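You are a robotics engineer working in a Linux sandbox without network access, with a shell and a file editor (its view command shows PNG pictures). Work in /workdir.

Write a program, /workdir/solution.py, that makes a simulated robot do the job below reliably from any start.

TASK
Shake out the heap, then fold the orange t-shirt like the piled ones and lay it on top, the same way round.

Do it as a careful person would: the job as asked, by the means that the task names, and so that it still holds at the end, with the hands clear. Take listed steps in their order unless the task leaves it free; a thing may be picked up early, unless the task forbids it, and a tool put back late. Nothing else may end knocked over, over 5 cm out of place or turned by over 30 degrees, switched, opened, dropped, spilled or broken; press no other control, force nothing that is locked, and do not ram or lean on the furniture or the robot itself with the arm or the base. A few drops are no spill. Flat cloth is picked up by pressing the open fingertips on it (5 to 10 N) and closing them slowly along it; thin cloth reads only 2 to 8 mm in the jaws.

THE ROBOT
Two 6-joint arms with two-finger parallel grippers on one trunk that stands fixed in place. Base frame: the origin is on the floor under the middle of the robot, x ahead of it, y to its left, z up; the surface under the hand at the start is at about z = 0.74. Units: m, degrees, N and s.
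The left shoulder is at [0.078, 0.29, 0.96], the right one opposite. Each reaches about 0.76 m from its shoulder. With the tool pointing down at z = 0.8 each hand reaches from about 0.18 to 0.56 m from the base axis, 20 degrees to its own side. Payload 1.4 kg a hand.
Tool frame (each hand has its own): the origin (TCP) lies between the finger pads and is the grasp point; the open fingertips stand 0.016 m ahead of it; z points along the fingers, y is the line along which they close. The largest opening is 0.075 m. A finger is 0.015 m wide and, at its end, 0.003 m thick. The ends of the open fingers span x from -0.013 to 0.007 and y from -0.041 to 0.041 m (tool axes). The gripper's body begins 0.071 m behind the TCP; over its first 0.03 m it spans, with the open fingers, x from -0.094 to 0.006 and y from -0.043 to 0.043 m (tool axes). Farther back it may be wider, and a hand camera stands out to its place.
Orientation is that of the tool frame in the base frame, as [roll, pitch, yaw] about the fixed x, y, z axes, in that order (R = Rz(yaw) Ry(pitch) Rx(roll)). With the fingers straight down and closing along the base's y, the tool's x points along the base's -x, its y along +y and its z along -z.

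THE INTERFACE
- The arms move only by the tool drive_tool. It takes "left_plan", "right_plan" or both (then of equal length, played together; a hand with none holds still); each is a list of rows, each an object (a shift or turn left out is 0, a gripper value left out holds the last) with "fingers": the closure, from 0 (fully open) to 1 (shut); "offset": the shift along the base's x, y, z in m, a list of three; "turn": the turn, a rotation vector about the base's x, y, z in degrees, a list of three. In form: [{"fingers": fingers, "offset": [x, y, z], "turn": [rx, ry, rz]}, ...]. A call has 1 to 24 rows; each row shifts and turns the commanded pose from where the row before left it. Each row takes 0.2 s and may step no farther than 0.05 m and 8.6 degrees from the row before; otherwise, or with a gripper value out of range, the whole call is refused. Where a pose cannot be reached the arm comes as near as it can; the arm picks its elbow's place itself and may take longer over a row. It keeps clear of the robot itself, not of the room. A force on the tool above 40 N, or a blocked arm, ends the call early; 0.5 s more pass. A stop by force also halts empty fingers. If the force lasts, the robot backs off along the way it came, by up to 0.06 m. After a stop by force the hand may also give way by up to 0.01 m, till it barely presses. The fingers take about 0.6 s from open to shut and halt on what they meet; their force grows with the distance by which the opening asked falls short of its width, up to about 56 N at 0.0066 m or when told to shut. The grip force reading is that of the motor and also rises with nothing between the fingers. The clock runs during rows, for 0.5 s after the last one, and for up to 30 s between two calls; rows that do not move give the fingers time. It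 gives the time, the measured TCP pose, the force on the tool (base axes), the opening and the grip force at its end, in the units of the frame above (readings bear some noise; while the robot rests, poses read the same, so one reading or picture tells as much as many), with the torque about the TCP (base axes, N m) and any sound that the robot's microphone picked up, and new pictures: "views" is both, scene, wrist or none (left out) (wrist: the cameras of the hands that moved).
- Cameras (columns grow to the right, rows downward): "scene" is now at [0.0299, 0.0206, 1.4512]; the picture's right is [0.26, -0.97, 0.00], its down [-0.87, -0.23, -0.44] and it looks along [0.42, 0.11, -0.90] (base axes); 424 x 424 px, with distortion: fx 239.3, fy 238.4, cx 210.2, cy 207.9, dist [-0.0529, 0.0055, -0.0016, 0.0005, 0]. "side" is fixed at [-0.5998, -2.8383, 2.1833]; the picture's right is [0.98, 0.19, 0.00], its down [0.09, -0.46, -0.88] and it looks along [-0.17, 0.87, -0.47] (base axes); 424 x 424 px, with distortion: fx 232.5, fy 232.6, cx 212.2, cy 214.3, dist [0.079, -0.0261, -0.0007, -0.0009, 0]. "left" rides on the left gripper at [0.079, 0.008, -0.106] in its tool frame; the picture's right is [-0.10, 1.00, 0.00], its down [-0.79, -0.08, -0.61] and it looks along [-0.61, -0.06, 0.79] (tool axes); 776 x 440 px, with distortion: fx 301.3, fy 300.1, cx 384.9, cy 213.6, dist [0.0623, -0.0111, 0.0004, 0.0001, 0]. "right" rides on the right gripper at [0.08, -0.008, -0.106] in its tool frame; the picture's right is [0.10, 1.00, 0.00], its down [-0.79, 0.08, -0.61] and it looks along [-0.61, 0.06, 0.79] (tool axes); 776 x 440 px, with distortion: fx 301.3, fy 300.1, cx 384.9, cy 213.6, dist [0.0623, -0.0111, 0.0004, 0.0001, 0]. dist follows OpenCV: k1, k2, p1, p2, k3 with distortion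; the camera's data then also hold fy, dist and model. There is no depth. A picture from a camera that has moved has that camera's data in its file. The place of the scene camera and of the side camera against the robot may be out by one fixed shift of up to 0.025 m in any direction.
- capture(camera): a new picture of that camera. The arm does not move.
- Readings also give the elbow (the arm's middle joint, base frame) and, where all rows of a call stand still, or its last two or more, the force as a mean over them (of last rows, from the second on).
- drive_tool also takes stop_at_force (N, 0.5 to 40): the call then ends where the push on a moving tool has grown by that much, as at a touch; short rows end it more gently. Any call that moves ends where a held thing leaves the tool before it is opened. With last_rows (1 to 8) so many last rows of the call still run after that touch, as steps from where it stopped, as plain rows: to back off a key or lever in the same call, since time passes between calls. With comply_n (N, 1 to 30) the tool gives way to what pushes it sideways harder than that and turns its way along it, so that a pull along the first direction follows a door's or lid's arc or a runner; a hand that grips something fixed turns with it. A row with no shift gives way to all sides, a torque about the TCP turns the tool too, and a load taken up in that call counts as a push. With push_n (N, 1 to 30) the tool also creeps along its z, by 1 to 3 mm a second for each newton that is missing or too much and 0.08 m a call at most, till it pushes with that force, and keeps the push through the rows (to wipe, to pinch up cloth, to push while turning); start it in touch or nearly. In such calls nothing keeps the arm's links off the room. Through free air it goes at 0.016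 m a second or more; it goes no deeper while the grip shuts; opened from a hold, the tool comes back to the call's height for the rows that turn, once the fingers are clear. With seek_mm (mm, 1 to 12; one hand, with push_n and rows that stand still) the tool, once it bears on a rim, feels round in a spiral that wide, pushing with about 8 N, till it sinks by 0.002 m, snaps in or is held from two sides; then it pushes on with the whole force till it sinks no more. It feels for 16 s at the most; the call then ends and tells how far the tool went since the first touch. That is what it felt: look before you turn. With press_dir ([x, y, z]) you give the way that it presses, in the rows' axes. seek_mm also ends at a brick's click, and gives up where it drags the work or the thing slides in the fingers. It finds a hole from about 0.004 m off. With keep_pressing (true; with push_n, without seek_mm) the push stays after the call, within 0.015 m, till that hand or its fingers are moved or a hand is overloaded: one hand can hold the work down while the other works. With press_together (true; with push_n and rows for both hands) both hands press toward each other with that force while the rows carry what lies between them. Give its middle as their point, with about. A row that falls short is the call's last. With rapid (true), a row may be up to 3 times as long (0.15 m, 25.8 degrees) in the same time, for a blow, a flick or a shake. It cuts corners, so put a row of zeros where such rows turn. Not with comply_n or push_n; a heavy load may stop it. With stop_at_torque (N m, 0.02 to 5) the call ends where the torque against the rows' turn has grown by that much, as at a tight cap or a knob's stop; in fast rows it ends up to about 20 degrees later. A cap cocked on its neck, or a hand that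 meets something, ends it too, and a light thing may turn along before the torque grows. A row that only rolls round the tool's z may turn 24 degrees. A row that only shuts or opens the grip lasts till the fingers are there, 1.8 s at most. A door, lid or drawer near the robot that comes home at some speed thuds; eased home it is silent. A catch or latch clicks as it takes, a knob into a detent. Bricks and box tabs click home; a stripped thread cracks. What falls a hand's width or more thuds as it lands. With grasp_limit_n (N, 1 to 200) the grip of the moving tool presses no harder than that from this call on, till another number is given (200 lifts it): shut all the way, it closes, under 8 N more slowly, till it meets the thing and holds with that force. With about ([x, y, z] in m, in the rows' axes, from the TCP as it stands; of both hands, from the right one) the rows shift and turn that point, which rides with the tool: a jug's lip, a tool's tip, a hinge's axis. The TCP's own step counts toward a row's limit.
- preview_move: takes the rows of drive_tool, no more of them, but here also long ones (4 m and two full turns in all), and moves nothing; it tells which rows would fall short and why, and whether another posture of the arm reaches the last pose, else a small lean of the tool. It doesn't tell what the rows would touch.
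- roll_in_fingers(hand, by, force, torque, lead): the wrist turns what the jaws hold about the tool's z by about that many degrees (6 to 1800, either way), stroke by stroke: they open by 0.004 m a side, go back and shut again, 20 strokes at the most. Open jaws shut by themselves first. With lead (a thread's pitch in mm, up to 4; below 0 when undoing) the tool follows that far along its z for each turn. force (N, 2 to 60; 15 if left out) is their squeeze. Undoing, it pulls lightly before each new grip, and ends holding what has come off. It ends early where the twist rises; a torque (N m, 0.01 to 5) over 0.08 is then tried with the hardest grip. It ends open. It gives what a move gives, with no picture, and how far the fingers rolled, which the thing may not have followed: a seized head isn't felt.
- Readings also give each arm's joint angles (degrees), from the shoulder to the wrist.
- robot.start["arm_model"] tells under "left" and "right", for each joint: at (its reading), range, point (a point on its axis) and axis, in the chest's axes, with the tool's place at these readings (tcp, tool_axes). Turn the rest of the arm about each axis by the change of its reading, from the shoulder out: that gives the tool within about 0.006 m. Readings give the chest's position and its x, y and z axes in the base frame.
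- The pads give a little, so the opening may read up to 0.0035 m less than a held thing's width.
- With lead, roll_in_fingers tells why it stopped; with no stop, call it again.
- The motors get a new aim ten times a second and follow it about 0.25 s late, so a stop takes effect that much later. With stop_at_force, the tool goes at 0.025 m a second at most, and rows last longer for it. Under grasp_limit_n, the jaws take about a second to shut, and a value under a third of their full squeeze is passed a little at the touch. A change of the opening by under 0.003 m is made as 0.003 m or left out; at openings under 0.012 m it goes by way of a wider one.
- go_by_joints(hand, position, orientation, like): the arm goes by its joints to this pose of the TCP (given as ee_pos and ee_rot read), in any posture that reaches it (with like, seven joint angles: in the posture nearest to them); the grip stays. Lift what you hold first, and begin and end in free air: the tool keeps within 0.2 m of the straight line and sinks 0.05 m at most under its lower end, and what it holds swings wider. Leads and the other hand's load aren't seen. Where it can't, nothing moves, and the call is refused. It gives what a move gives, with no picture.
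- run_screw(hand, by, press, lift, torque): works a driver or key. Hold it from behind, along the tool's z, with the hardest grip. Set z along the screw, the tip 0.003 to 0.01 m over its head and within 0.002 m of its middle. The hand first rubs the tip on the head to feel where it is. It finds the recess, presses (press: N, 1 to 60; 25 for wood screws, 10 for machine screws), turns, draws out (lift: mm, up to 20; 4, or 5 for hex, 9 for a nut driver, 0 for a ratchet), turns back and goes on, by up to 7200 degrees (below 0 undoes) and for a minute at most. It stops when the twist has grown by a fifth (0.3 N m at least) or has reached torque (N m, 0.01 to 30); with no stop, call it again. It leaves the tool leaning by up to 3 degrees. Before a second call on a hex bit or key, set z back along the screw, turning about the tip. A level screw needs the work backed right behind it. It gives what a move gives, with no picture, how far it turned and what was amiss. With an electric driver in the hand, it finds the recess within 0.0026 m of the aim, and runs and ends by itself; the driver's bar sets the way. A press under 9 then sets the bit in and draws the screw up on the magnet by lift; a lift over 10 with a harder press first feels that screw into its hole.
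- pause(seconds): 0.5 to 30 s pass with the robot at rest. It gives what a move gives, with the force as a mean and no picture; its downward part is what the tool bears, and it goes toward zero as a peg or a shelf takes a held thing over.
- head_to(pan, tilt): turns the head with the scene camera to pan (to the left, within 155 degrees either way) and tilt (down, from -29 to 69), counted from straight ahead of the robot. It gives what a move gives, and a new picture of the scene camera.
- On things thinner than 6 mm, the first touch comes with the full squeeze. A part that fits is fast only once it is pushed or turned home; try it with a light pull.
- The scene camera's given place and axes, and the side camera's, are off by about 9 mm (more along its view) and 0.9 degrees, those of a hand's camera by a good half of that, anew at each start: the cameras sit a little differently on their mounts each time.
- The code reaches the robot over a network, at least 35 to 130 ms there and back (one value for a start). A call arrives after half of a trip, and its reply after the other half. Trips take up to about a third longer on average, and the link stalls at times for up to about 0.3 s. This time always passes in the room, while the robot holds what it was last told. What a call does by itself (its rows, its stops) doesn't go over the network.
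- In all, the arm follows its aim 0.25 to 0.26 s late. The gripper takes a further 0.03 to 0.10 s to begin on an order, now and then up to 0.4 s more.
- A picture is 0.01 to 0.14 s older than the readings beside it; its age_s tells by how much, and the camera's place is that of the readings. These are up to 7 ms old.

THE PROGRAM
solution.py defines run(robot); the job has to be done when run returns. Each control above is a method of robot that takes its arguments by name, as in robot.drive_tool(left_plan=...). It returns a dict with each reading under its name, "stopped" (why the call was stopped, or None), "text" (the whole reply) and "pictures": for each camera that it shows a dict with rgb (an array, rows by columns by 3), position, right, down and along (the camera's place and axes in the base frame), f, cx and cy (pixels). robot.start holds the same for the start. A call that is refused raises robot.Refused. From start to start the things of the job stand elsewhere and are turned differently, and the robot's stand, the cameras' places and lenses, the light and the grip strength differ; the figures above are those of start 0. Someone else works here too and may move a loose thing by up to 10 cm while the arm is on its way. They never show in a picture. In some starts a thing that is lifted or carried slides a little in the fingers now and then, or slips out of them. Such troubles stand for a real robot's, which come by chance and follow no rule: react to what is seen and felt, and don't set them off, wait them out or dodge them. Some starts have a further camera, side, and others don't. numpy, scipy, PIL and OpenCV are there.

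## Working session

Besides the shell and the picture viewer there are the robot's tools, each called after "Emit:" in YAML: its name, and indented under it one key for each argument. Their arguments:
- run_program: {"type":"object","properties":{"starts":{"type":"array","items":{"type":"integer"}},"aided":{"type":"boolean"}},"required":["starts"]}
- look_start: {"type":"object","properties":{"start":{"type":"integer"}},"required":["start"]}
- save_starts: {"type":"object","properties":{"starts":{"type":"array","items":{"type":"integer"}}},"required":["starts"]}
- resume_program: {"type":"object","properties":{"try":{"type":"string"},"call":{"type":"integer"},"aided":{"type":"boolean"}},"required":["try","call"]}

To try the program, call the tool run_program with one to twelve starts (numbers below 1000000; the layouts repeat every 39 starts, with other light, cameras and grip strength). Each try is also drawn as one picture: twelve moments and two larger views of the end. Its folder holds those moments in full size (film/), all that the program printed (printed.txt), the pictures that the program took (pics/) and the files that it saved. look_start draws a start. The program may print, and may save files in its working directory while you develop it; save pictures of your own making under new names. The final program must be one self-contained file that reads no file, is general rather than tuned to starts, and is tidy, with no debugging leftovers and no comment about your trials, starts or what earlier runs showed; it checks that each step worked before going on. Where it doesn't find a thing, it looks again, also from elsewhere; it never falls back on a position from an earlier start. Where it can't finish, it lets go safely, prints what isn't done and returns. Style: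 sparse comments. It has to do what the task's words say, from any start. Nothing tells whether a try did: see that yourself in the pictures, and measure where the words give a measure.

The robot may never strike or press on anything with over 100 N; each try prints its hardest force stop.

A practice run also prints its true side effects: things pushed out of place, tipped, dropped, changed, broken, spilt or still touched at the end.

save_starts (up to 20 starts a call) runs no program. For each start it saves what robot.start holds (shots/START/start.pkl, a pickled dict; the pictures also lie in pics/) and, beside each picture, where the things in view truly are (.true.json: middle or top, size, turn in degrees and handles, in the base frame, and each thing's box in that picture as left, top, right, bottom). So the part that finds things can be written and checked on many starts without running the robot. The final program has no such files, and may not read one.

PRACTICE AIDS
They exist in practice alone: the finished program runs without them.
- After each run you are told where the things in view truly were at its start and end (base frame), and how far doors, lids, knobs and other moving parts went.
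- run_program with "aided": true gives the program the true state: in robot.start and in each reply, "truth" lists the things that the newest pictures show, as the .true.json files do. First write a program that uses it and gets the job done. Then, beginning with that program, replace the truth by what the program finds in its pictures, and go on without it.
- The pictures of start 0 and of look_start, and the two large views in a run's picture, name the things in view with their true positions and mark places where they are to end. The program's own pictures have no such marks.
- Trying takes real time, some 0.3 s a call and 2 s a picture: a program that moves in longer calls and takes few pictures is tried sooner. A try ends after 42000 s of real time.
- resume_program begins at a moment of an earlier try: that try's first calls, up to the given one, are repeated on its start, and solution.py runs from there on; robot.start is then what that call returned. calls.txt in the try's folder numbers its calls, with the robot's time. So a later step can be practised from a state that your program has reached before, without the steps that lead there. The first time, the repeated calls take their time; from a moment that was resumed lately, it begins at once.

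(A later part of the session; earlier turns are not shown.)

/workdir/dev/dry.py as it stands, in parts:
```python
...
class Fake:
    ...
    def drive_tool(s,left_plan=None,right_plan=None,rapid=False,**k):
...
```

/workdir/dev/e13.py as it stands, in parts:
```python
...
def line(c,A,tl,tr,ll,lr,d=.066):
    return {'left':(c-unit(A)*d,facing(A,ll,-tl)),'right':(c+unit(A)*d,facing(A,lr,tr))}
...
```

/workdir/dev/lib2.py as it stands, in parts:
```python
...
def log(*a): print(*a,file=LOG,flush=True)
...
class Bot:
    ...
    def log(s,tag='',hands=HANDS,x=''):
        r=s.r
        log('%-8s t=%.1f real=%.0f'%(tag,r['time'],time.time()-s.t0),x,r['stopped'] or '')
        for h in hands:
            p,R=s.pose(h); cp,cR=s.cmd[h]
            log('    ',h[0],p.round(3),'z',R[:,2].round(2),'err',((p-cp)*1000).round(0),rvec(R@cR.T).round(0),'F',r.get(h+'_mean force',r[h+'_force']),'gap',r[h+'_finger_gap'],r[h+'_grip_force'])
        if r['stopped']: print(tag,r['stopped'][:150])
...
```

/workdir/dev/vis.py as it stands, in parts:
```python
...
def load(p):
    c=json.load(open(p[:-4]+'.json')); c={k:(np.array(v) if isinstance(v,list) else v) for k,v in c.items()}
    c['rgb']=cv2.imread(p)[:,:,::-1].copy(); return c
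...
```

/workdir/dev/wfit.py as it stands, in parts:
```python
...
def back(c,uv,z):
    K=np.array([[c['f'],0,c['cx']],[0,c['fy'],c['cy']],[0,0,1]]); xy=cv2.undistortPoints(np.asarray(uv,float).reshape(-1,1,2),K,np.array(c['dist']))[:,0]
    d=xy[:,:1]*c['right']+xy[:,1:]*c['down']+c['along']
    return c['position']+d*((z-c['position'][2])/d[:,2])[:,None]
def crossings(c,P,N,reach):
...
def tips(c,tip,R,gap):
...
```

View /workdir/m.png

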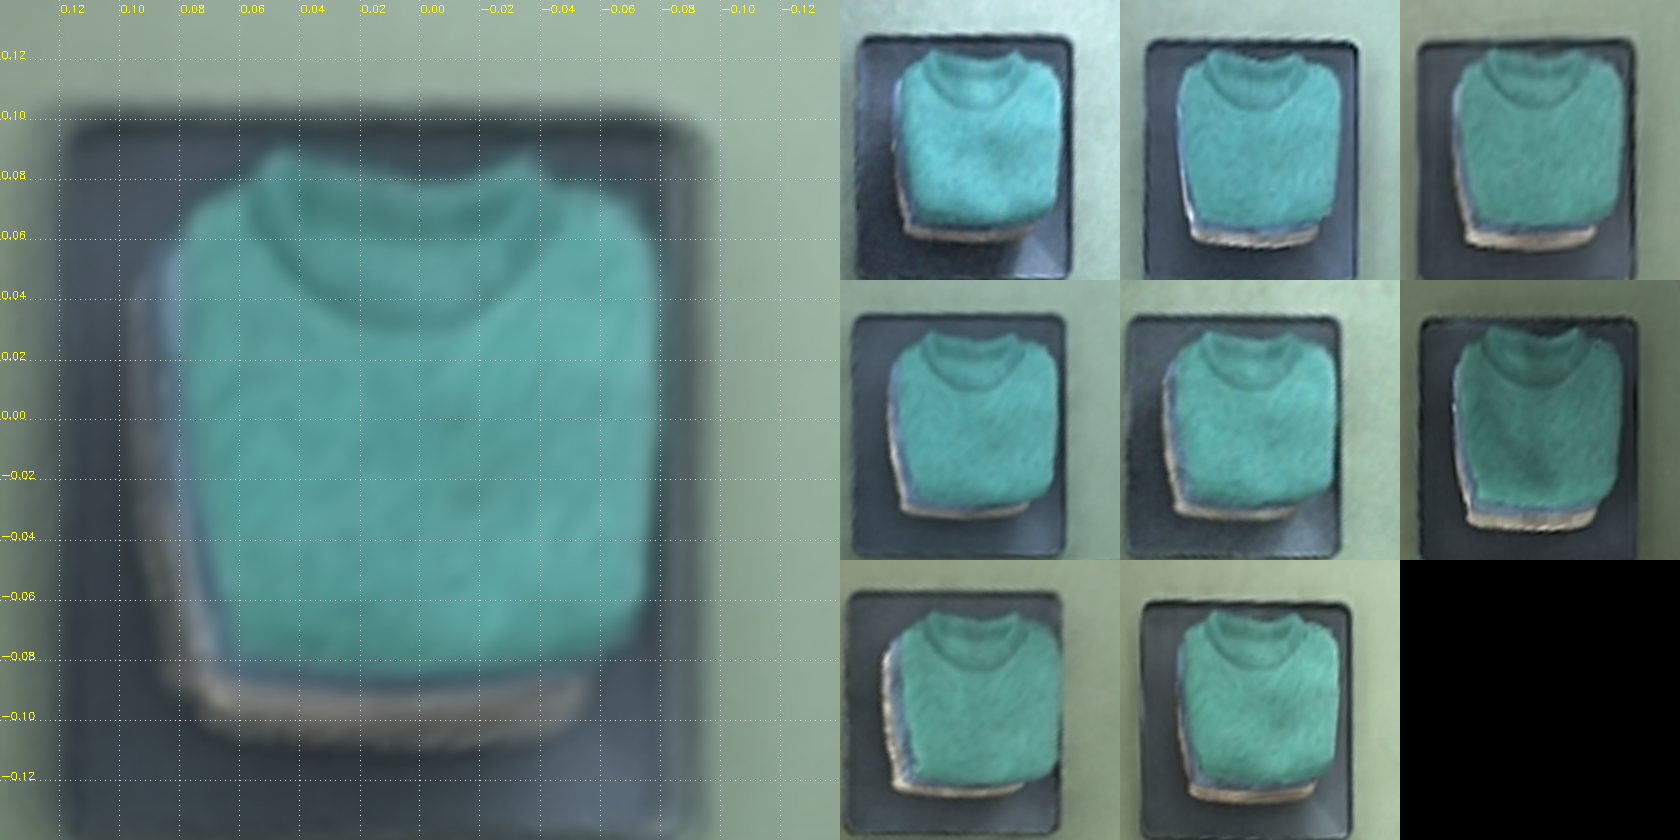

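```bash
cd /workdir; cat > dev/p1_base.py <<'E'
"""Shakes out the orange t-shirt, folds it like the piled ones and lays it on their pile."""
import copy

import cv2
import numpy as np
from scipy.ndimage import binary_fill_holes
from scipy.optimize import least_squares
from scipy.spatial.transform import Rotation

HANDS = ('left', 'right')
SIDE = {'left': 1, 'right': -1}
UP = np.array([0., 0., 1.])
TABLE = 0.74
PILE_TOP = 0.804
TIP = 0.016


class Failed(Exception):
    """A step did not work."""


def vec(*values):
    return np.array(values, float)


def dot(a, b):
    return (a * b).sum(-1, keepdims=True)


def unit(degrees):
    return vec(np.cos(np.radians(degrees)), np.sin(np.radians(degrees)), 0)


def turn(degrees):
    return Rotation.from_rotvec(np.array(degrees, float), degrees=True).as_matrix()


def turn_between(start, end):
    return Rotation.from_matrix(end @ start.T).as_rotvec(degrees=True)


def facing(heading, lean=0, tilt=0):
    """Fingers down, closing across the heading; lean swings them ahead, tilt to the left."""
    return turn([0, 0, heading]) @ turn([tilt, 0, 0]) @ turn([0, -lean, 0]) @ np.diag([-1., 1, -1])


class Frame:
    """A place on the table, with its first axis toward the collar and its second to the left."""

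    def __init__(self, x, y, angle):
        self.x, self.y, self.angle = x, y, angle
        self.axes = np.array([unit(angle), unit(angle + 90), UP])

    def __call__(self, along, across, z=0.):
        return self.world(vec(along, across, z))

    def world(self, points):
        return vec(self.x, self.y, 0) + points @ self.axes

    def local(self, points):
        return (points - vec(self.x, self.y, 0)) @ self.axes.T

    def moved(self, along=0., across=0., angle=0.):
        return Frame(*self(along, across)[:2], self.angle + angle)

    def toward(self, other, share):
        return Frame(*(a + (b - a) * share for a, b in
                       ((self.x, other.x), (self.y, other.y), (self.angle, other.angle))))


E
cat > dev/p2_arm.py <<'E'
# ---------------------------------------------------------------- arms

LINKS = (0.264, 0.2522, 0.0739, 0.1825)
KINK = 13.75
JOINT_LOW, JOINT_HIGH = vec(-150, -84, 30, -83, -70, -112), vec(150, 114, 165, 83, 70, 112)
STIFFNESS = vec(80, 78, 80, 15, 12, 12)
RADII = vec(.05, .04, .04, .04, .045, .035, .04, .035, .04, .05, .03, .025)
BULKY = [-4, -3, -1]
TRUNK_FRONT, TRUNK_TOP = 0.175, 0.865
LEEWAY = np.array([(lean, tilt, yaw) for lean in range(-40, 41, 5) for tilt in range(-45, 46, 9)
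                   for yaw in range(-30, 31, 10)], float)


class Posture:
    """Joints and covering balls of an arm with its fingertips at tip; takes many attitudes at once."""

    def __init__(self, hand, tip, attitude):
        x, z = attitude[..., 0], attitude[..., 2]
        base = vec(.06, .3 * SIDE[hand], .96)
        wrist = tip - LINKS[3] * z - .044 * x
        out = (wrist - base) * vec(1, 1, 0)
        out /= np.sqrt(dot(out, out))
        across = np.cross(UP, out)
        last = z - across * dot(z, across)
        last /= np.sqrt(dot(last, last))
        normal = np.cross(last, across)
        shoulder, knuckle = base + .02 * out, wrist - LINKS[2] * last
        span = np.sqrt(dot(knuckle - shoulder, knuckle - shoulder))

        def pitch(v):
            return np.arctan2(dot(v, out), v[..., 2:]) % (2 * np.pi)

        bend = (LINKS[0] ** 2 + span ** 2 - LINKS[1] ** 2) / (2 * LINKS[0] * span)
        upper = pitch(knuckle - shoulder) - np.arccos(np.clip(bend, -1, 1))
        elbow = shoulder + LINKS[0] * (out * np.sin(upper) + UP * np.cos(upper))
        fore = pitch(knuckle - elbow)
        self.joints = vec(0, 0, KINK, -KINK, 0, 0) + np.degrees(np.concatenate(
            [np.arctan2(out[..., 1:2], out[..., :1]), upper, fore - upper, pitch(last) - fore,
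             np.arcsin(dot(z, across)), np.arctan2(dot(np.cross(x, normal), z), -dot(normal, x))], -1))
        self.slack = (np.minimum(self.joints - JOINT_LOW, JOINT_HIGH - self.joints).min(-1)
                      - 1e3 * np.maximum(span[..., 0] - LINKS[0] - LINKS[1], 0))
        self.balls = np.stack([elbow + (knuckle - elbow) * t for t in (0, .25, .5, .75, 1)] + [
            wrist + .04 * normal, wrist + .07 * normal, wrist + .035 * z, tip - .13 * z - .044 * x,
            tip - .11 * z - .05 * x, tip - .05 * z, tip - .122 * z + .08 * x], -2)
        self.pivots = [base, shoulder, elbow, knuckle, wrist, wrist]
        self.hinges = [UP, across, across, across, normal, z]


def pose_of(hand, joints):
    out, across = unit(joints[0]), unit(joints[0] + 90)
    upper, fore, last = (out * np.sin(a) + UP * np.cos(a) for a in
                         np.radians(np.cumsum(joints[1:4]) - vec(0, KINK, 0)))
    z = last * np.cos(np.radians(joints[4])) + across * np.sin(np.radians(joints[4]))
    x = turn(z * joints[5]) @ np.cross(across, last)
    wrist = vec(.06, .3 * SIDE[hand], .96) + .02 * out + vec(*LINKS[:3]) @ np.array([upper, fore, last])
    return wrist + LINKS[3] * z + .044 * x, np.column_stack([x, np.cross(z, x), z])


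def pressing(hand, tip, attitude, force):
    """The command under which the soft joints press the fingertips down at tip with that force."""
    arm = Posture(hand, tip, attitude)
    hinges = np.array(arm.hinges)
    levers = np.cross(hinges, tip - np.array(arm.pivots))
    give = levers @ (-force * UP) / STIFFNESS
    return tip + give @ levers, turn(np.degrees(give @ hinges)) @ attitude


def gaps(left, right):
    apart = np.linalg.norm(left[:, None, :, None] - right[None, :, None], axis=-1)
    return (apart - RADII[:, None] - RADII).min((2, 3))


def attitudes(hand, tip, wish, level, pile):
    """The least costly attitudes near the wished one, with their costs and covering balls."""
    leeway = LEEWAY[LEEWAY[:, 1] == 0] if level else LEEWAY
    options = (turn(np.outer(leeway[:, 2], UP)) @ wish @ turn(np.outer(leeway[:, 0], [0, -1, 0]))
               @ turn(np.outer(leeway[:, 1], [1, 0, 0])))
    arm = Posture(hand, tip, options)
    bulky = arm.balls[:, BULKY]
    ground = TABLE + .01
    if pile is not None:
        ground = np.where(np.linalg.norm(pile.local(bulky)[..., :2], axis=-1) < .14, PILE_TOP + .01, ground)
    above = (bulky[..., 2] - RADII[BULKY] - ground).min(1)
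    off_trunk = (np.hypot(np.maximum(arm.balls[:, 5:, 0] - TRUNK_FRONT, 0),
                          np.maximum(arm.balls[:, 5:, 2] - TRUNK_TOP, 0)) - RADII[5:]).min(1)
    cost = (leeway ** 2 @ vec(1, 1, 4 if level else 2) + 1e3 * np.maximum(2 - arm.slack, 0)
            + 1e6 * np.maximum(-np.minimum(above, off_trunk), 0))
    best = np.argsort(cost)[:150]
    return cost[best], options[best], arm.balls[best]


def arrange(wish, level=False, pile=None):
    """Keeps the fingertips where wished and turns the hands so that both arms get there."""
    options = [attitudes(hand, *wish[hand], level, pile) for hand in wish]
    picks = [0]
    if len(wish) == 2:
        (cost_a, _, balls_a), (cost_b, _, balls_b) = options
        total = cost_a[:, None] + cost_b + 2e5 * np.maximum(.04 - gaps(balls_a, balls_b), 0)
        picks = np.unravel_index(total.argmin(), total.shape)
    return {hand: (wish[hand][0], option[1][i]) for hand, option, i in zip(wish, options, picks)}


def shifted(poses, offset):
    return {hand: (tip + (offset[hand] if isinstance(offset, dict) else offset), attitude)
            for hand, (tip, attitude) in poses.items()}


class Arms:
    """Moves the hands by poses: {hand: (fingertip position, attitude)}."""

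    PARKED = {'left': (vec(.25, .52, .96), facing(0, 10)), 'right': (vec(.2, -.58, .98), facing(-40))}

    def __init__(self, robot):
        self.robot, self.reading = robot, robot.start
        self.aim = {hand: self.pose(hand) for hand in HANDS}

    def pose(self, hand):
        attitude = Rotation.from_euler('xyz', self.reading[hand + '_ee_rot'], degrees=True).as_matrix()
        return np.array(self.reading[hand + '_ee_pos']) + TIP * attitude[:, 2], attitude

    def holds(self, hand):
        return .0015 < self.reading[hand + '_finger_gap'] < .02

    def play(self, steps, openings=None, views=None, **options):
        """Runs one row a step and returns how many steps were left undone."""
        for first in range(0, len(steps), 24):
            plans = {hand + '_plan': [] for hand in steps[0]}
            for i, step in enumerate(steps[first:first + 24], first):
                for hand, (tip, attitude) in step.items():
                    tip0, attitude0 = self.aim[hand]
                    row = {'offset': (tip - tip0 - TIP * (attitude - attitude0)[:, 2]).tolist(),
                           'turn': turn_between(attitude0, attitude).tolist()}
                    if openings is not None:
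                        row['fingers'] = float(1 - openings[min(i, len(openings) - 1)] / .075)
                    plans[hand + '_plan'].append(row)
                    self.aim[hand] = tip, attitude
            if views and first + 24 >= len(steps):
                options['views'] = views
            self.reading = self.robot.drive_tool(**plans, **options)
            if self.reading['stopped'] or 'short by' in self.reading['text']:
                self.aim.update({hand: self.pose(hand) for hand in steps[0]})
                return len(steps) - first
        return 0

    def route(self, ways, speed, rate=40):
        keys = [{hand: self.aim[hand] for hand in ways[0]}, *ways]
        turns = [{h: turn_between(a[h][1], b[h][1]) for h in b} for a, b in zip(keys, ways)]
        times = np.cumsum([0] + [
            max(max(np.linalg.norm(b[h][0] - a[h][0]) / speed, np.linalg.norm(t[h]) / rate, 1e-6) for h in b)
            for a, b, t in zip(keys, ways, turns)])
        steps = []
        for now in np.linspace(0, times[-1], int(times[-1] / .2) + 2)[1:]:
            i = min(np.searchsorted(times, now), len(ways)) - 1
            share = (now - times[i]) / (times[i + 1] - times[i])
            steps.append({h: (tip + (ways[i][h][0] - tip) * share, turn(turns[i][h] * share) @ attitude)
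                          for h, (tip, attitude) in keys[i].items()})
        return steps

    def go(self, *ways, speed=.2, rest=0, **options):
        steps = self.route(ways, speed)
        return not self.play(steps + steps[-1:] * rest, **options)

    def travel(self, goal, **options):
        """Goes through free air by even turns of the joints."""
        for _ in range(2):
            ends = {h: (Posture(h, *self.aim[h]).joints, Posture(h, *goal[h]).joints) for h in goal}
            ways = [{h: pose_of(h, a + (b - a) * share) for h, (a, b) in ends.items()}
                    for share in np.linspace(0, 1, 13)[1:-1]]
            if self.go(*ways, goal, speed=.235, **options):
                return
        raise Failed('the hands could not get to their place')

    def park(self, **options):
        self.travel(self.PARKED, **options)

    def carry(self, *ways, speed=.18, **options):
        """Follows the ways with cloth in both hands, and goes on after a mere hitch."""
        for _ in range(3):
            done = self.go(*ways, speed=speed, **options)
            if not all(map(self.holds, HANDS)):
                raise Failed('the shirt slipped out of the fingers')
            if done:
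                return
            distance = [sum(np.linalg.norm(way[h][0] - self.aim[h][0]) for h in HANDS) for way in ways]
            ways = ways[min(np.argmin(distance) + 1, len(ways) - 1):]
        if distance[-1] > .04:
            raise Failed('the hands could not carry the shirt on')

    def press(self, poses, force=6, **options):
        """Lowers the fingertips on to what lies under them and returns the command that presses."""
        poses = dict(poses)
        for _ in range(4):
            aim = {hand: pressing(hand, *pose, force) for hand, pose in poses.items()}
            self.go(aim, speed=.07, rest=2, **options)
            felt = {h: self.reading.get(h + '_mean force', self.reading[h + '_force'])[2] for h in poses}
            wrong = [hand for hand in poses if not force - 1.5 < felt[hand] < force + 8]
            if not wrong:
                break
            for hand in wrong:
                tip, attitude = poses[hand]
                height = self.pose(hand)[0][2] - (.002 if felt[hand] < force else 0)
                poses[hand] = vec(tip[0], tip[1], height), attitude
        return aim

    def pinch(self, poses, inward=0., opening=.045):
        """Presses the open fingertips on the cloth and closes them along it."""
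        between = poses['right'][0] - poses['left'][0]
        draw = {hand: between / np.linalg.norm(between) * inward * SIDE[hand] for hand in HANDS}
        start = shifted(poses, {hand: -draw[hand] for hand in HANDS})
        self.go(shifted(start, UP * .035), openings=[opening])
        aim = self.press(start)
        steps = [shifted(aim, {h: draw[h] * min(1, (i + 1) / 6) + UP * .0015 * (i % 2) for h in HANDS})
                 for i in range(7)]
        self.play(steps, openings=[*np.linspace(opening, .015, 6)[1:], 0])
        return all(map(self.holds, HANDS))

    def let_go(self, hands=HANDS):
        here = {hand: self.aim[hand] for hand in hands}
        self.play([here], openings=[.03])
        back = shifted(here, {hand: -.035 * attitude[:, 2] for hand, (_, attitude) in here.items()})
        self.go(back, shifted(back, UP * .07), speed=.12)


E
cat > dev/p3_see.py <<'E'
# ---------------------------------------------------------------- sight

def outline(corners, z, step=.005):
    """Points along a closed line of (along, across) corners, and the normals on its left."""
    points, normals = [], []
    for a, b in zip(corners, np.roll(corners, -1, 0)):
        length = np.linalg.norm(b - a)
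        count = max(1, int(length / step))
        points += [[*(a + (b - a) * (i + .5) / count), z] for i in range(count)]
        normals += [vec(a[1] - b[1], b[0] - a[0], 0) / length] * count
    return np.array(points), np.array(normals)


def joined(*outlines):
    return tuple(np.vstack(parts) for parts in zip(*outlines))


# The shirt's frame has its origin in the star on the chest.
HEM, NECK = -.219, .125
HALF = [(HEM, .135), (-.015, .135), (-.03, .169), (.045, .216), (.103, .113), (.13, .056), (.141, .047),
        (.129, .025)]
SHIRT = np.array(HALF + [(NECK, 0)] + [(a, -b) for a, b in HALF[::-1]])
STAR = np.array([unit(36 * i)[:2] * (.016 if i % 2 else .04) for i in range(10)])
FOLDED = np.array([(-.083, .062), (-.072, .068), (-.022, .077), (.048, .079), (.066, .075), (.079, .054),
                   (.089, .048), (.083, .03), (.079, 0), (.081, -.02), (.088, -.037), (.078, -.043),
                   (.075, -.062), (.066, -.073), (.05, -.079), (-.064, -.075), (-.077, -.066),
                   (-.083, -.04), (-.087, 0)])
FLAT_EDGES = joined(outline(SHIRT, TABLE + .004), outline(STAR, TABLE + .007))
CHEST_EDGES = joined([part[outline(SHIRT, 0)[0][:, 0] > .1] for part in outline(SHIRT, TABLE + .008)],
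                     outline(STAR, TABLE + .018))
PILE_EDGES = outline(FOLDED, PILE_TOP - .01)
ORANGE, TEAL = 1, -1
CELL = .002
GRID = np.stack(np.meshgrid(np.arange(.13, .75, CELL), np.arange(-.64, .6, CELL), [0.], indexing='ij'),
                -1)[:, :, 0]


class View:
    """A picture with its camera."""

    def __init__(self, picture):
        self.position = np.array(picture['position'], float)
        self.axes = np.array([picture[key] for key in ('right', 'down', 'along')], float).T
        self.focal = vec(picture['f'], picture.get('fy', picture['f']))
        self.centre = vec(picture['cx'], picture['cy'])
        self.lens = picture.get('dist', np.zeros(5))
        self.rgb = cv2.GaussianBlur(picture['rgb'].astype(np.float32), (0, 0), .6) + 3

    def moved(self, change, pivot):
        view, rotation = copy.copy(self), turn(change[3:])
        view.position = pivot + rotation @ (self.position - pivot) + change[:3]
        view.axes = rotation @ self.axes
        return view

    def project(self, points):
        seen = (points - self.position) @ self.axes
        x, y = np.moveaxis(seen[..., :2] / np.maximum(seen[..., 2:], 1e-3), -1, 0)
        k1, k2, p1, p2 = self.lens[:4]
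        r = np.minimum(x * x + y * y, 3)
        gain = 1 + k1 * r + k2 * r * r
        return self.centre + self.focal * np.stack([x * gain + 2 * p1 * x * y + p2 * (r + 2 * x * x),
                                                    y * gain + 2 * p2 * x * y + p1 * (r + 2 * y * y)], -1)

    def sample(self, points):
        pixels = self.project(points).astype(np.float32)
        return cv2.remap(self.rgb, pixels, None, cv2.INTER_LINEAR, borderValue=(np.nan,) * 3)

    def cover(self, colour, z):
        """Over GRID at height z: 1 where the colour shows, -1 where another does, 0 where unseen."""
        rgb = self.sample(GRID + UP * z)
        hue = np.log(rgb[..., 0] / rgb[..., 1])
        return np.nan_to_num(np.sign(hue - .22 if colour == ORANGE else -.37 - hue))

    def edges(self, colour, points, normals, reach):
        """Where the colour ends along each normal: which were found, their pixels, the pixel normals."""
        offsets = np.linspace(-reach, reach, 41)
        rgb = self.sample(points[:, None] + normals[:, None] * offsets[:, None])
        hue = colour * np.log(rgb[..., 0] / rgb[..., 1])
        level = np.where(hue > (.22 if colour == ORANGE else .37), 1, 0)
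        width = int(np.clip(.05 / reach, 2, 8))
        crossing = (level[:, :-2 * width] > level[:, 2 * width:]) & np.isfinite(hue[:, 2 * width:])
        chroma = colour * (rgb[..., 0] - rgb[..., 1])
        drop = np.where(crossing, np.nan_to_num(chroma[:, :-2 * width] - chroma[:, 2 * width:]), 0)
        middle = offsets[width:-width]
        best = middle[(drop * (1 - .5 * np.abs(middle) / reach)).argmax(1)]
        weight = np.maximum(drop, 0) ** 2 * (np.abs(middle - best[:, None]) < .004)
        found = drop.max(1) > 12
        spots = points + normals * ((weight @ middle) / (weight.sum(1) + 1e-9))[:, None]
        pixels = self.project(spots)
        tangent = self.project(spots + np.cross(UP, normals) * 1e-3) - pixels
        return found, pixels[found], (tangent[:, ::-1] * vec(1, -1) / np.sqrt(dot(tangent, tangent)))[found]


def hand_view(picture, tip, attitude, opening):
    """A hand's view, set right on its mount by the fingertips that it shows, with the fingers blanked."""
    view = View(picture)
    ends = tip + np.outer([-1, 1], attitude[:, 1] * (opening / 2 + .0025)) + attitude[:, 0] * .004
    seen = []
    for column, row in view.project(ends).round().astype(int):
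        patch = view.rgb[row - 45:row + 45, column - 35:column + 35]
        behind, finger = patch[:8].reshape(-1, 3), patch[-8:].reshape(-1, 3)
        finger = finger[np.argsort(finger.sum(1))[:100]].mean(0)
        behind = np.median(behind, 0)
        dark = biggest((patch - (behind + finger) / 2) @ (behind - finger) < 0)
        top = dark.any(1).argmax()
        seen.append([column - 35 + np.nonzero(dark[top:top + 3])[1].mean(), row - 45 + top] if top
                    else [np.nan] * 2)
    if np.isfinite(seen).all():
        def misfit(x):
            return np.r_[(view.moved(np.r_[x * .005, 0, 0, 0], tip).project(ends) - seen).ravel(), x]
        fit = least_squares(misfit, np.zeros(3))
        if fit.cost < 15:
            view = view.moved(np.r_[fit.x * .005, 0, 0, 0], tip)
    (left, row), (right, _) = view.project(ends)
    rows, columns = np.indices(view.rgb.shape[:2])
    view.rgb[rows > row - 14 + .8 * np.maximum(np.maximum(left - 15 - columns, columns - right - 15), 0)] = np.nan
    return view


def biggest(mask):
    count, labels, stats, _ = cv2.connectedComponentsWithStats(mask.astype(np.uint8), connectivity=4)
    return labels == 1 + stats[1:, 4].argmax() if count > 1 else mask


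def drawn(corners, frame):
    cells = (frame.world(np.c_[corners, np.zeros(len(corners))]) - GRID[0, 0])[:, 1::-1] / CELL
    mask = np.zeros(GRID.shape[:2], np.uint8)
    return cv2.fillPoly(mask, [np.round(cells * 16).astype(np.int32)], 1, shift=4) > 0


def overlap(a, b):
    return (a & b).sum() / max((a | b).sum(), 1)


def adjust(views, things, reaches=(.02, .012, .008, .006)):
    """Fits cameras and things to the edges seen.

    views: (view, pivot, spread of its six errors); things: (colour, edges, frame).
    """
    def state(x):
        cameras, places = x[:6 * len(views)].reshape(-1, 6), x[6 * len(views):].reshape(-1, 3)
        return ([view.moved(c * spread, pivot) for (view, pivot, spread), c in zip(views, cameras)],
                [frame.moved(*(p * vec(.03, .03, 10))) for (_, _, frame), p in zip(things, places)])

    def misfit(x):
        cameras, frames = state(x)
        return np.concatenate([x] + [
            dot(cameras[i].project(frames[j].world(things[j][1][0][found])) - pixels, normals)[:, 0]
            * 200 / cameras[i].rgb.shape[1] for i, j, (found, pixels, normals) in matches])

    x = np.zeros(6 * len(views) + 3 * len(things))
    for reach in reaches:
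        cameras, frames = state(x)
        matches = [(i, j, camera.edges(colour, frames[j].world(points), normals @ frames[j].axes, reach))
                   for i, camera in enumerate(cameras) for j, (colour, (points, normals), _) in enumerate(things)]
        x = least_squares(misfit, x, loss='soft_l1', xtol=1e-3, max_nfev=12).x
    return state(x)


def locate(view, colour, edges, frame):
    return adjust([(view, view.position, np.zeros(6))], [(colour, edges, frame)])[1][0]


def best_turn(mask, corners, middle):
    angle = max(range(-180, 180, 4), key=lambda a: overlap(mask, drawn(corners, Frame(*middle[:2], a))))
    return Frame(*middle[:2], angle)


def find_pile(view):
    top = biggest(view.cover(TEAL, PILE_TOP - .01) > 0)
    if not .018 < top.sum() * CELL ** 2 < .032:
        return None
    rough = best_turn(top, FOLDED, GRID[top].mean(0))
    fits = [locate(view, TEAL, PILE_EDGES, rough.moved(angle=angle)) for angle in (0, 90, 180, -90)]
    pile = max(fits, key=lambda frame: overlap(top, drawn(FOLDED, frame)))
    return Frame(pile.x, pile.y, (pile.angle + 180) % 360 - 180)


class Shirt:
    """What a view shows of the shirt on the table."""

    def __init__(self, view):
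        self.view = view
        cloth = biggest(view.cover(ORANGE, TABLE + .007) > 0)
        self.mask = binary_fill_holes(cloth)
        self.area = self.mask.sum() * CELL ** 2
        star = biggest(self.mask & ~cloth)
        self.star = GRID[star].mean(0) if .0009 < star.sum() * CELL ** 2 < .003 else None

    def spread(self):
        """Its frame if it lies open with the front up."""
        if self.star is None:
            return None
        frame = locate(self.view, ORANGE, FLAT_EDGES, best_turn(self.mask, SHIRT, self.star))
        return frame if overlap(self.mask, drawn(SHIRT, frame)) > .75 else None

    def reach(self, frame, across, sign):
        """How far the cloth goes toward the collar (sign 1) or the hem (sign -1) on that line."""
        cells = frame.local(GRID[self.mask])
        along = cells[np.abs(cells[:, 1] - across) < .008, 0] * sign
        return sign * np.percentile(along, 99.5) if len(along) else 0.

    def halved(self):
        """Its frame and the place of the fold on its first axis, if it lies in half with the chest up."""
        if self.star is None or not .03 < self.area < .065:
            return None
        rough = best_turn(self.mask, np.c_[np.maximum(SHIRT[:, 0], -.05), np.clip(SHIRT[:, 1], -.17, .17)], self.star)
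        frame = locate(self.view, ORANGE, CHEST_EDGES, rough)
        across = np.linspace(-.09, .09, 7)
        slope, fold = np.polyfit(across, [self.reach(frame, a, -1) for a in across], 1)
        return frame, fold, slope


def offset_between(scene, hand, colour, z):
    """How far the hand's view puts a thing from where the scene's view does."""
    a, b = (view.cover(colour, z).astype(np.float32) for view in (scene, hand))
    score = cv2.matchTemplate(a, b[35:-35, 35:-35], cv2.TM_CCORR)
    return vec(*(35 - np.array(np.unravel_index(score.argmax(), score.shape))) * CELL, 0)


E
cat > /tmp/c.py <<'E'
import pickle,glob,time,os
exec(''.join(open(f'/workdir/dev/{n}.py').read() for n in('p1_base','p2_arm','p3_see')))
np.set_printoptions(precision=1,suppress=True,linewidth=200)
for h in HANDS:
    for R in (facing(10,20,15),facing(-60,-20,30)):
        p=vec(.4,.1*SIDE[h],.85); q=Posture(h,p,R).joints; p2,R2=pose_of(h,q); print(q,abs(p2-p).max(),abs(R2-R).max())
def tf(T):
    o=[t for t in T if 'orange' in t['name']][0]; c=np.array(o['own_corners']); hem=c[:2].mean(0); d=o['neck']-hem; a=np.degrees(np.arctan2(d[1],d[0]))
    p=[t for t in T if 'teal' in t['name']][0]
    return Frame(*hem[:2],a).moved(.219),Frame(*p['centre'][:2],p['yaw']+90)
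def err(a,b): return vec((a.x-b.x)*1e3,(a.y-b.y)*1e3,a.angle-b.angle)
for f in sorted(glob.glob('/workdir/runs/017*/data.pkl')):
    D=dict(pickle.load(open(f,'rb'))); S,P=tf(D['start']['truth']); t0=time.time()
    sc=View(D['scene']['pictures']['scene']); sh=Shirt(sc); s=sh.spread(); p=find_pile(sc); r=D['low']
    print(f[-22:-9],'raw',err(s,S),err(p,P),'%.1fs'%(time.time()-t0))
    if len(r['pictures'])<2: continue
    hv={};tips={}
    for h in HANDS:
        R=Rotation.from_euler('xyz',r[h+'_ee_rot'],degrees=True).as_matrix(); tips[h]=np.array(r[h+'_ee_pos'])+TIP*R[:,2]
        hv[h]=hand_view(r['pictures'][h],tips[h],R,r[h+'_finger_gap']); print('    mount',h,(hv[h].position-r['pictures'][h]['position'])@R*1e3)
    o1=offset_between(sc,hv['left'],ORANGE,TABLE+.005); o2=offset_between(sc,hv['right'],TEAL,PILE_TOP-.01)
    sc2=sc.moved(np.r_[(o1+o2)/2,0,0,0],sc.position); s=Shirt(sc2).spread(); p=find_pile(sc2)
    cams,(s,p)=adjust([(sc2,sc2.position,vec(.02,.02,.02,.7,.7,.7))]+[(hv[h],tips[h],vec(.004,.004,.004,3,3,3)) for h in HANDS],[(ORANGE,FLAT_EDGES,s),(TEAL,PILE_EDGES,p)],(.025,.02,.012,.008,.006))
    print('    off',o1*1e3,o2*1e3,'fit',err(s,S),err(p,P),'again',err(Shirt(cams[0]).spread(),S),err(find_pile(cams[0]),P),'%.1fs'%(time.time()-t0))
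E
python3 /tmp/c.py
```

```text
[-37.5  34.   87.   55.7  24.6 -44.1] 3.3306690738754696e-16 2.7755575615628914e-16
[-45.4  54.4  62.3  77.9  32.7   4.8] 1.942890293094024e-16 2.220446049250313e-16
[ 24.4  18.7 111.4  26.5   8.6  18.9] 5.551115123125783e-17 4.440892098500626e-16
[ 12.4  18.8 123.2  15.   27.9  72.7] 1.1102230246251565e-16 3.3306690738754696e-16
s/017_start10 raw [14.2 -3.9  0.2] [ 7.5  7.5 -0.1] 0.2s
    mount left [-4.   0.1  4.1]
    mount right [-5.6  1.4  2.5]
    off [-10.   6.   0.] [-14.  -8.   0.] fit [-3.   1.9 -0.2] [-5.9 -1.1 -0.6] again [-3.   2.  -0.1] [-6.1 -0.9  0.5] 0.8s
s/017_start15 raw [-14.7  -5.5   1.5] [-5.7 -7.3  1.1] 0.2s
    mount left [ 0.  -2.6 -1.2]
    mount right [-1.1  6.3 -6.8]
    off [18. -2.  0.] [-20.  20.   0.] fit [-5.7 -2.6  0.9] [ 2.2 -2.3 -1.3] again [-5.4 -1.5  1.3] [ 1.3 -3.6  1. ] 0.7s
s/017_start19 raw [33.7 15.   0.1] [32.9  1.7  1.2] 0.2s
    mount left [-4.3  1.1 -1.6]
    mount right [ 3.9 -2.4  4.1]
    off [-36. -16.   0.] [-48.  -4.   0.] fit [-2.9 -1.   0.5] [ 0.9 -4.  -0.6] again [-2.9 -0.9  0.6] [ 0.1 -4.1  1.3] 0.8s
ns/017_start3 raw [ -9.7 -15.8   0.1] [ -9.9 -20.8   1.6] 0.2s
    mount left [  3.8   5.1 -10.7]
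    mount right [ 0.6 -4.7  5.2]
    off [ 2. 14.  0.] [14. 26.  0.] fit [-3.9  5.  -0.4] [-9.8  2.1  0.6] again [-3.8  5.1 -0.3] [-9.9  2.1  0.6] 0.8s
ns/017_start4 raw [14.2 -4.7  0. ] [ 14.2 -10.    0.9] 0.2s
    mount left [-2.4  2.6  4.3]
    mount right [ 4.   0.  -7.3]
    off [-16.  -2.   0.] [-14.  14.   0.] fit [-2.4 -1.  -0.1] [-3.1 -2.7 -1.7] again [-2.3 -0.5  0.1] [-3.9 -3.7  0.9] 0.8s
ns/017_start5 raw [-4.4  9.9 -0.1] [-8.   6.3  0.7] 0.2s
    mount left [5.8 0.4 0.2]
    mount right [ 1.   0.7 -4.3]
    off [ 0. -4.  0.] [-10.   2.   0.] fit [-2.4  3.4  0.2] [-0.9  2.6 -1.7] again [-2.1  3.9  0.4] [-1.8  2.3  1.1] 0.7s
ns/017_start7 raw [7.5 1.6 0.1] [ 8.2 13.   1.5] 0.2s
    mount left [-3.2 -0.5 -6.3]
    mount right [-3.1 -2.4 -1.7]
    off [-4.  2.  0.] [-32. -30.   0.] fit [-3.8 -1.5  0.4] [-0.  -3.4 -0.9] again [-3.6 -1.4  0.4] [-0.3 -3.8  1.1] 0.8s
ns/017_start9 raw [ -7.6 -33.5  -0.8] [-13.1 -27.5  -0.3] 0.2s
    mount left [-4.1  0.3  2.7]
    mount right [-3.6 -1.8  6.1]
    off [ 8. 32.  0.] [16. 26.  0.] fit [-1.4 -2.4 -0.3] [-0.5 -1.9 -1.6] again [-1.2 -1.9 -0.1] [-1.3 -2.5  0.4] 0.8s
```

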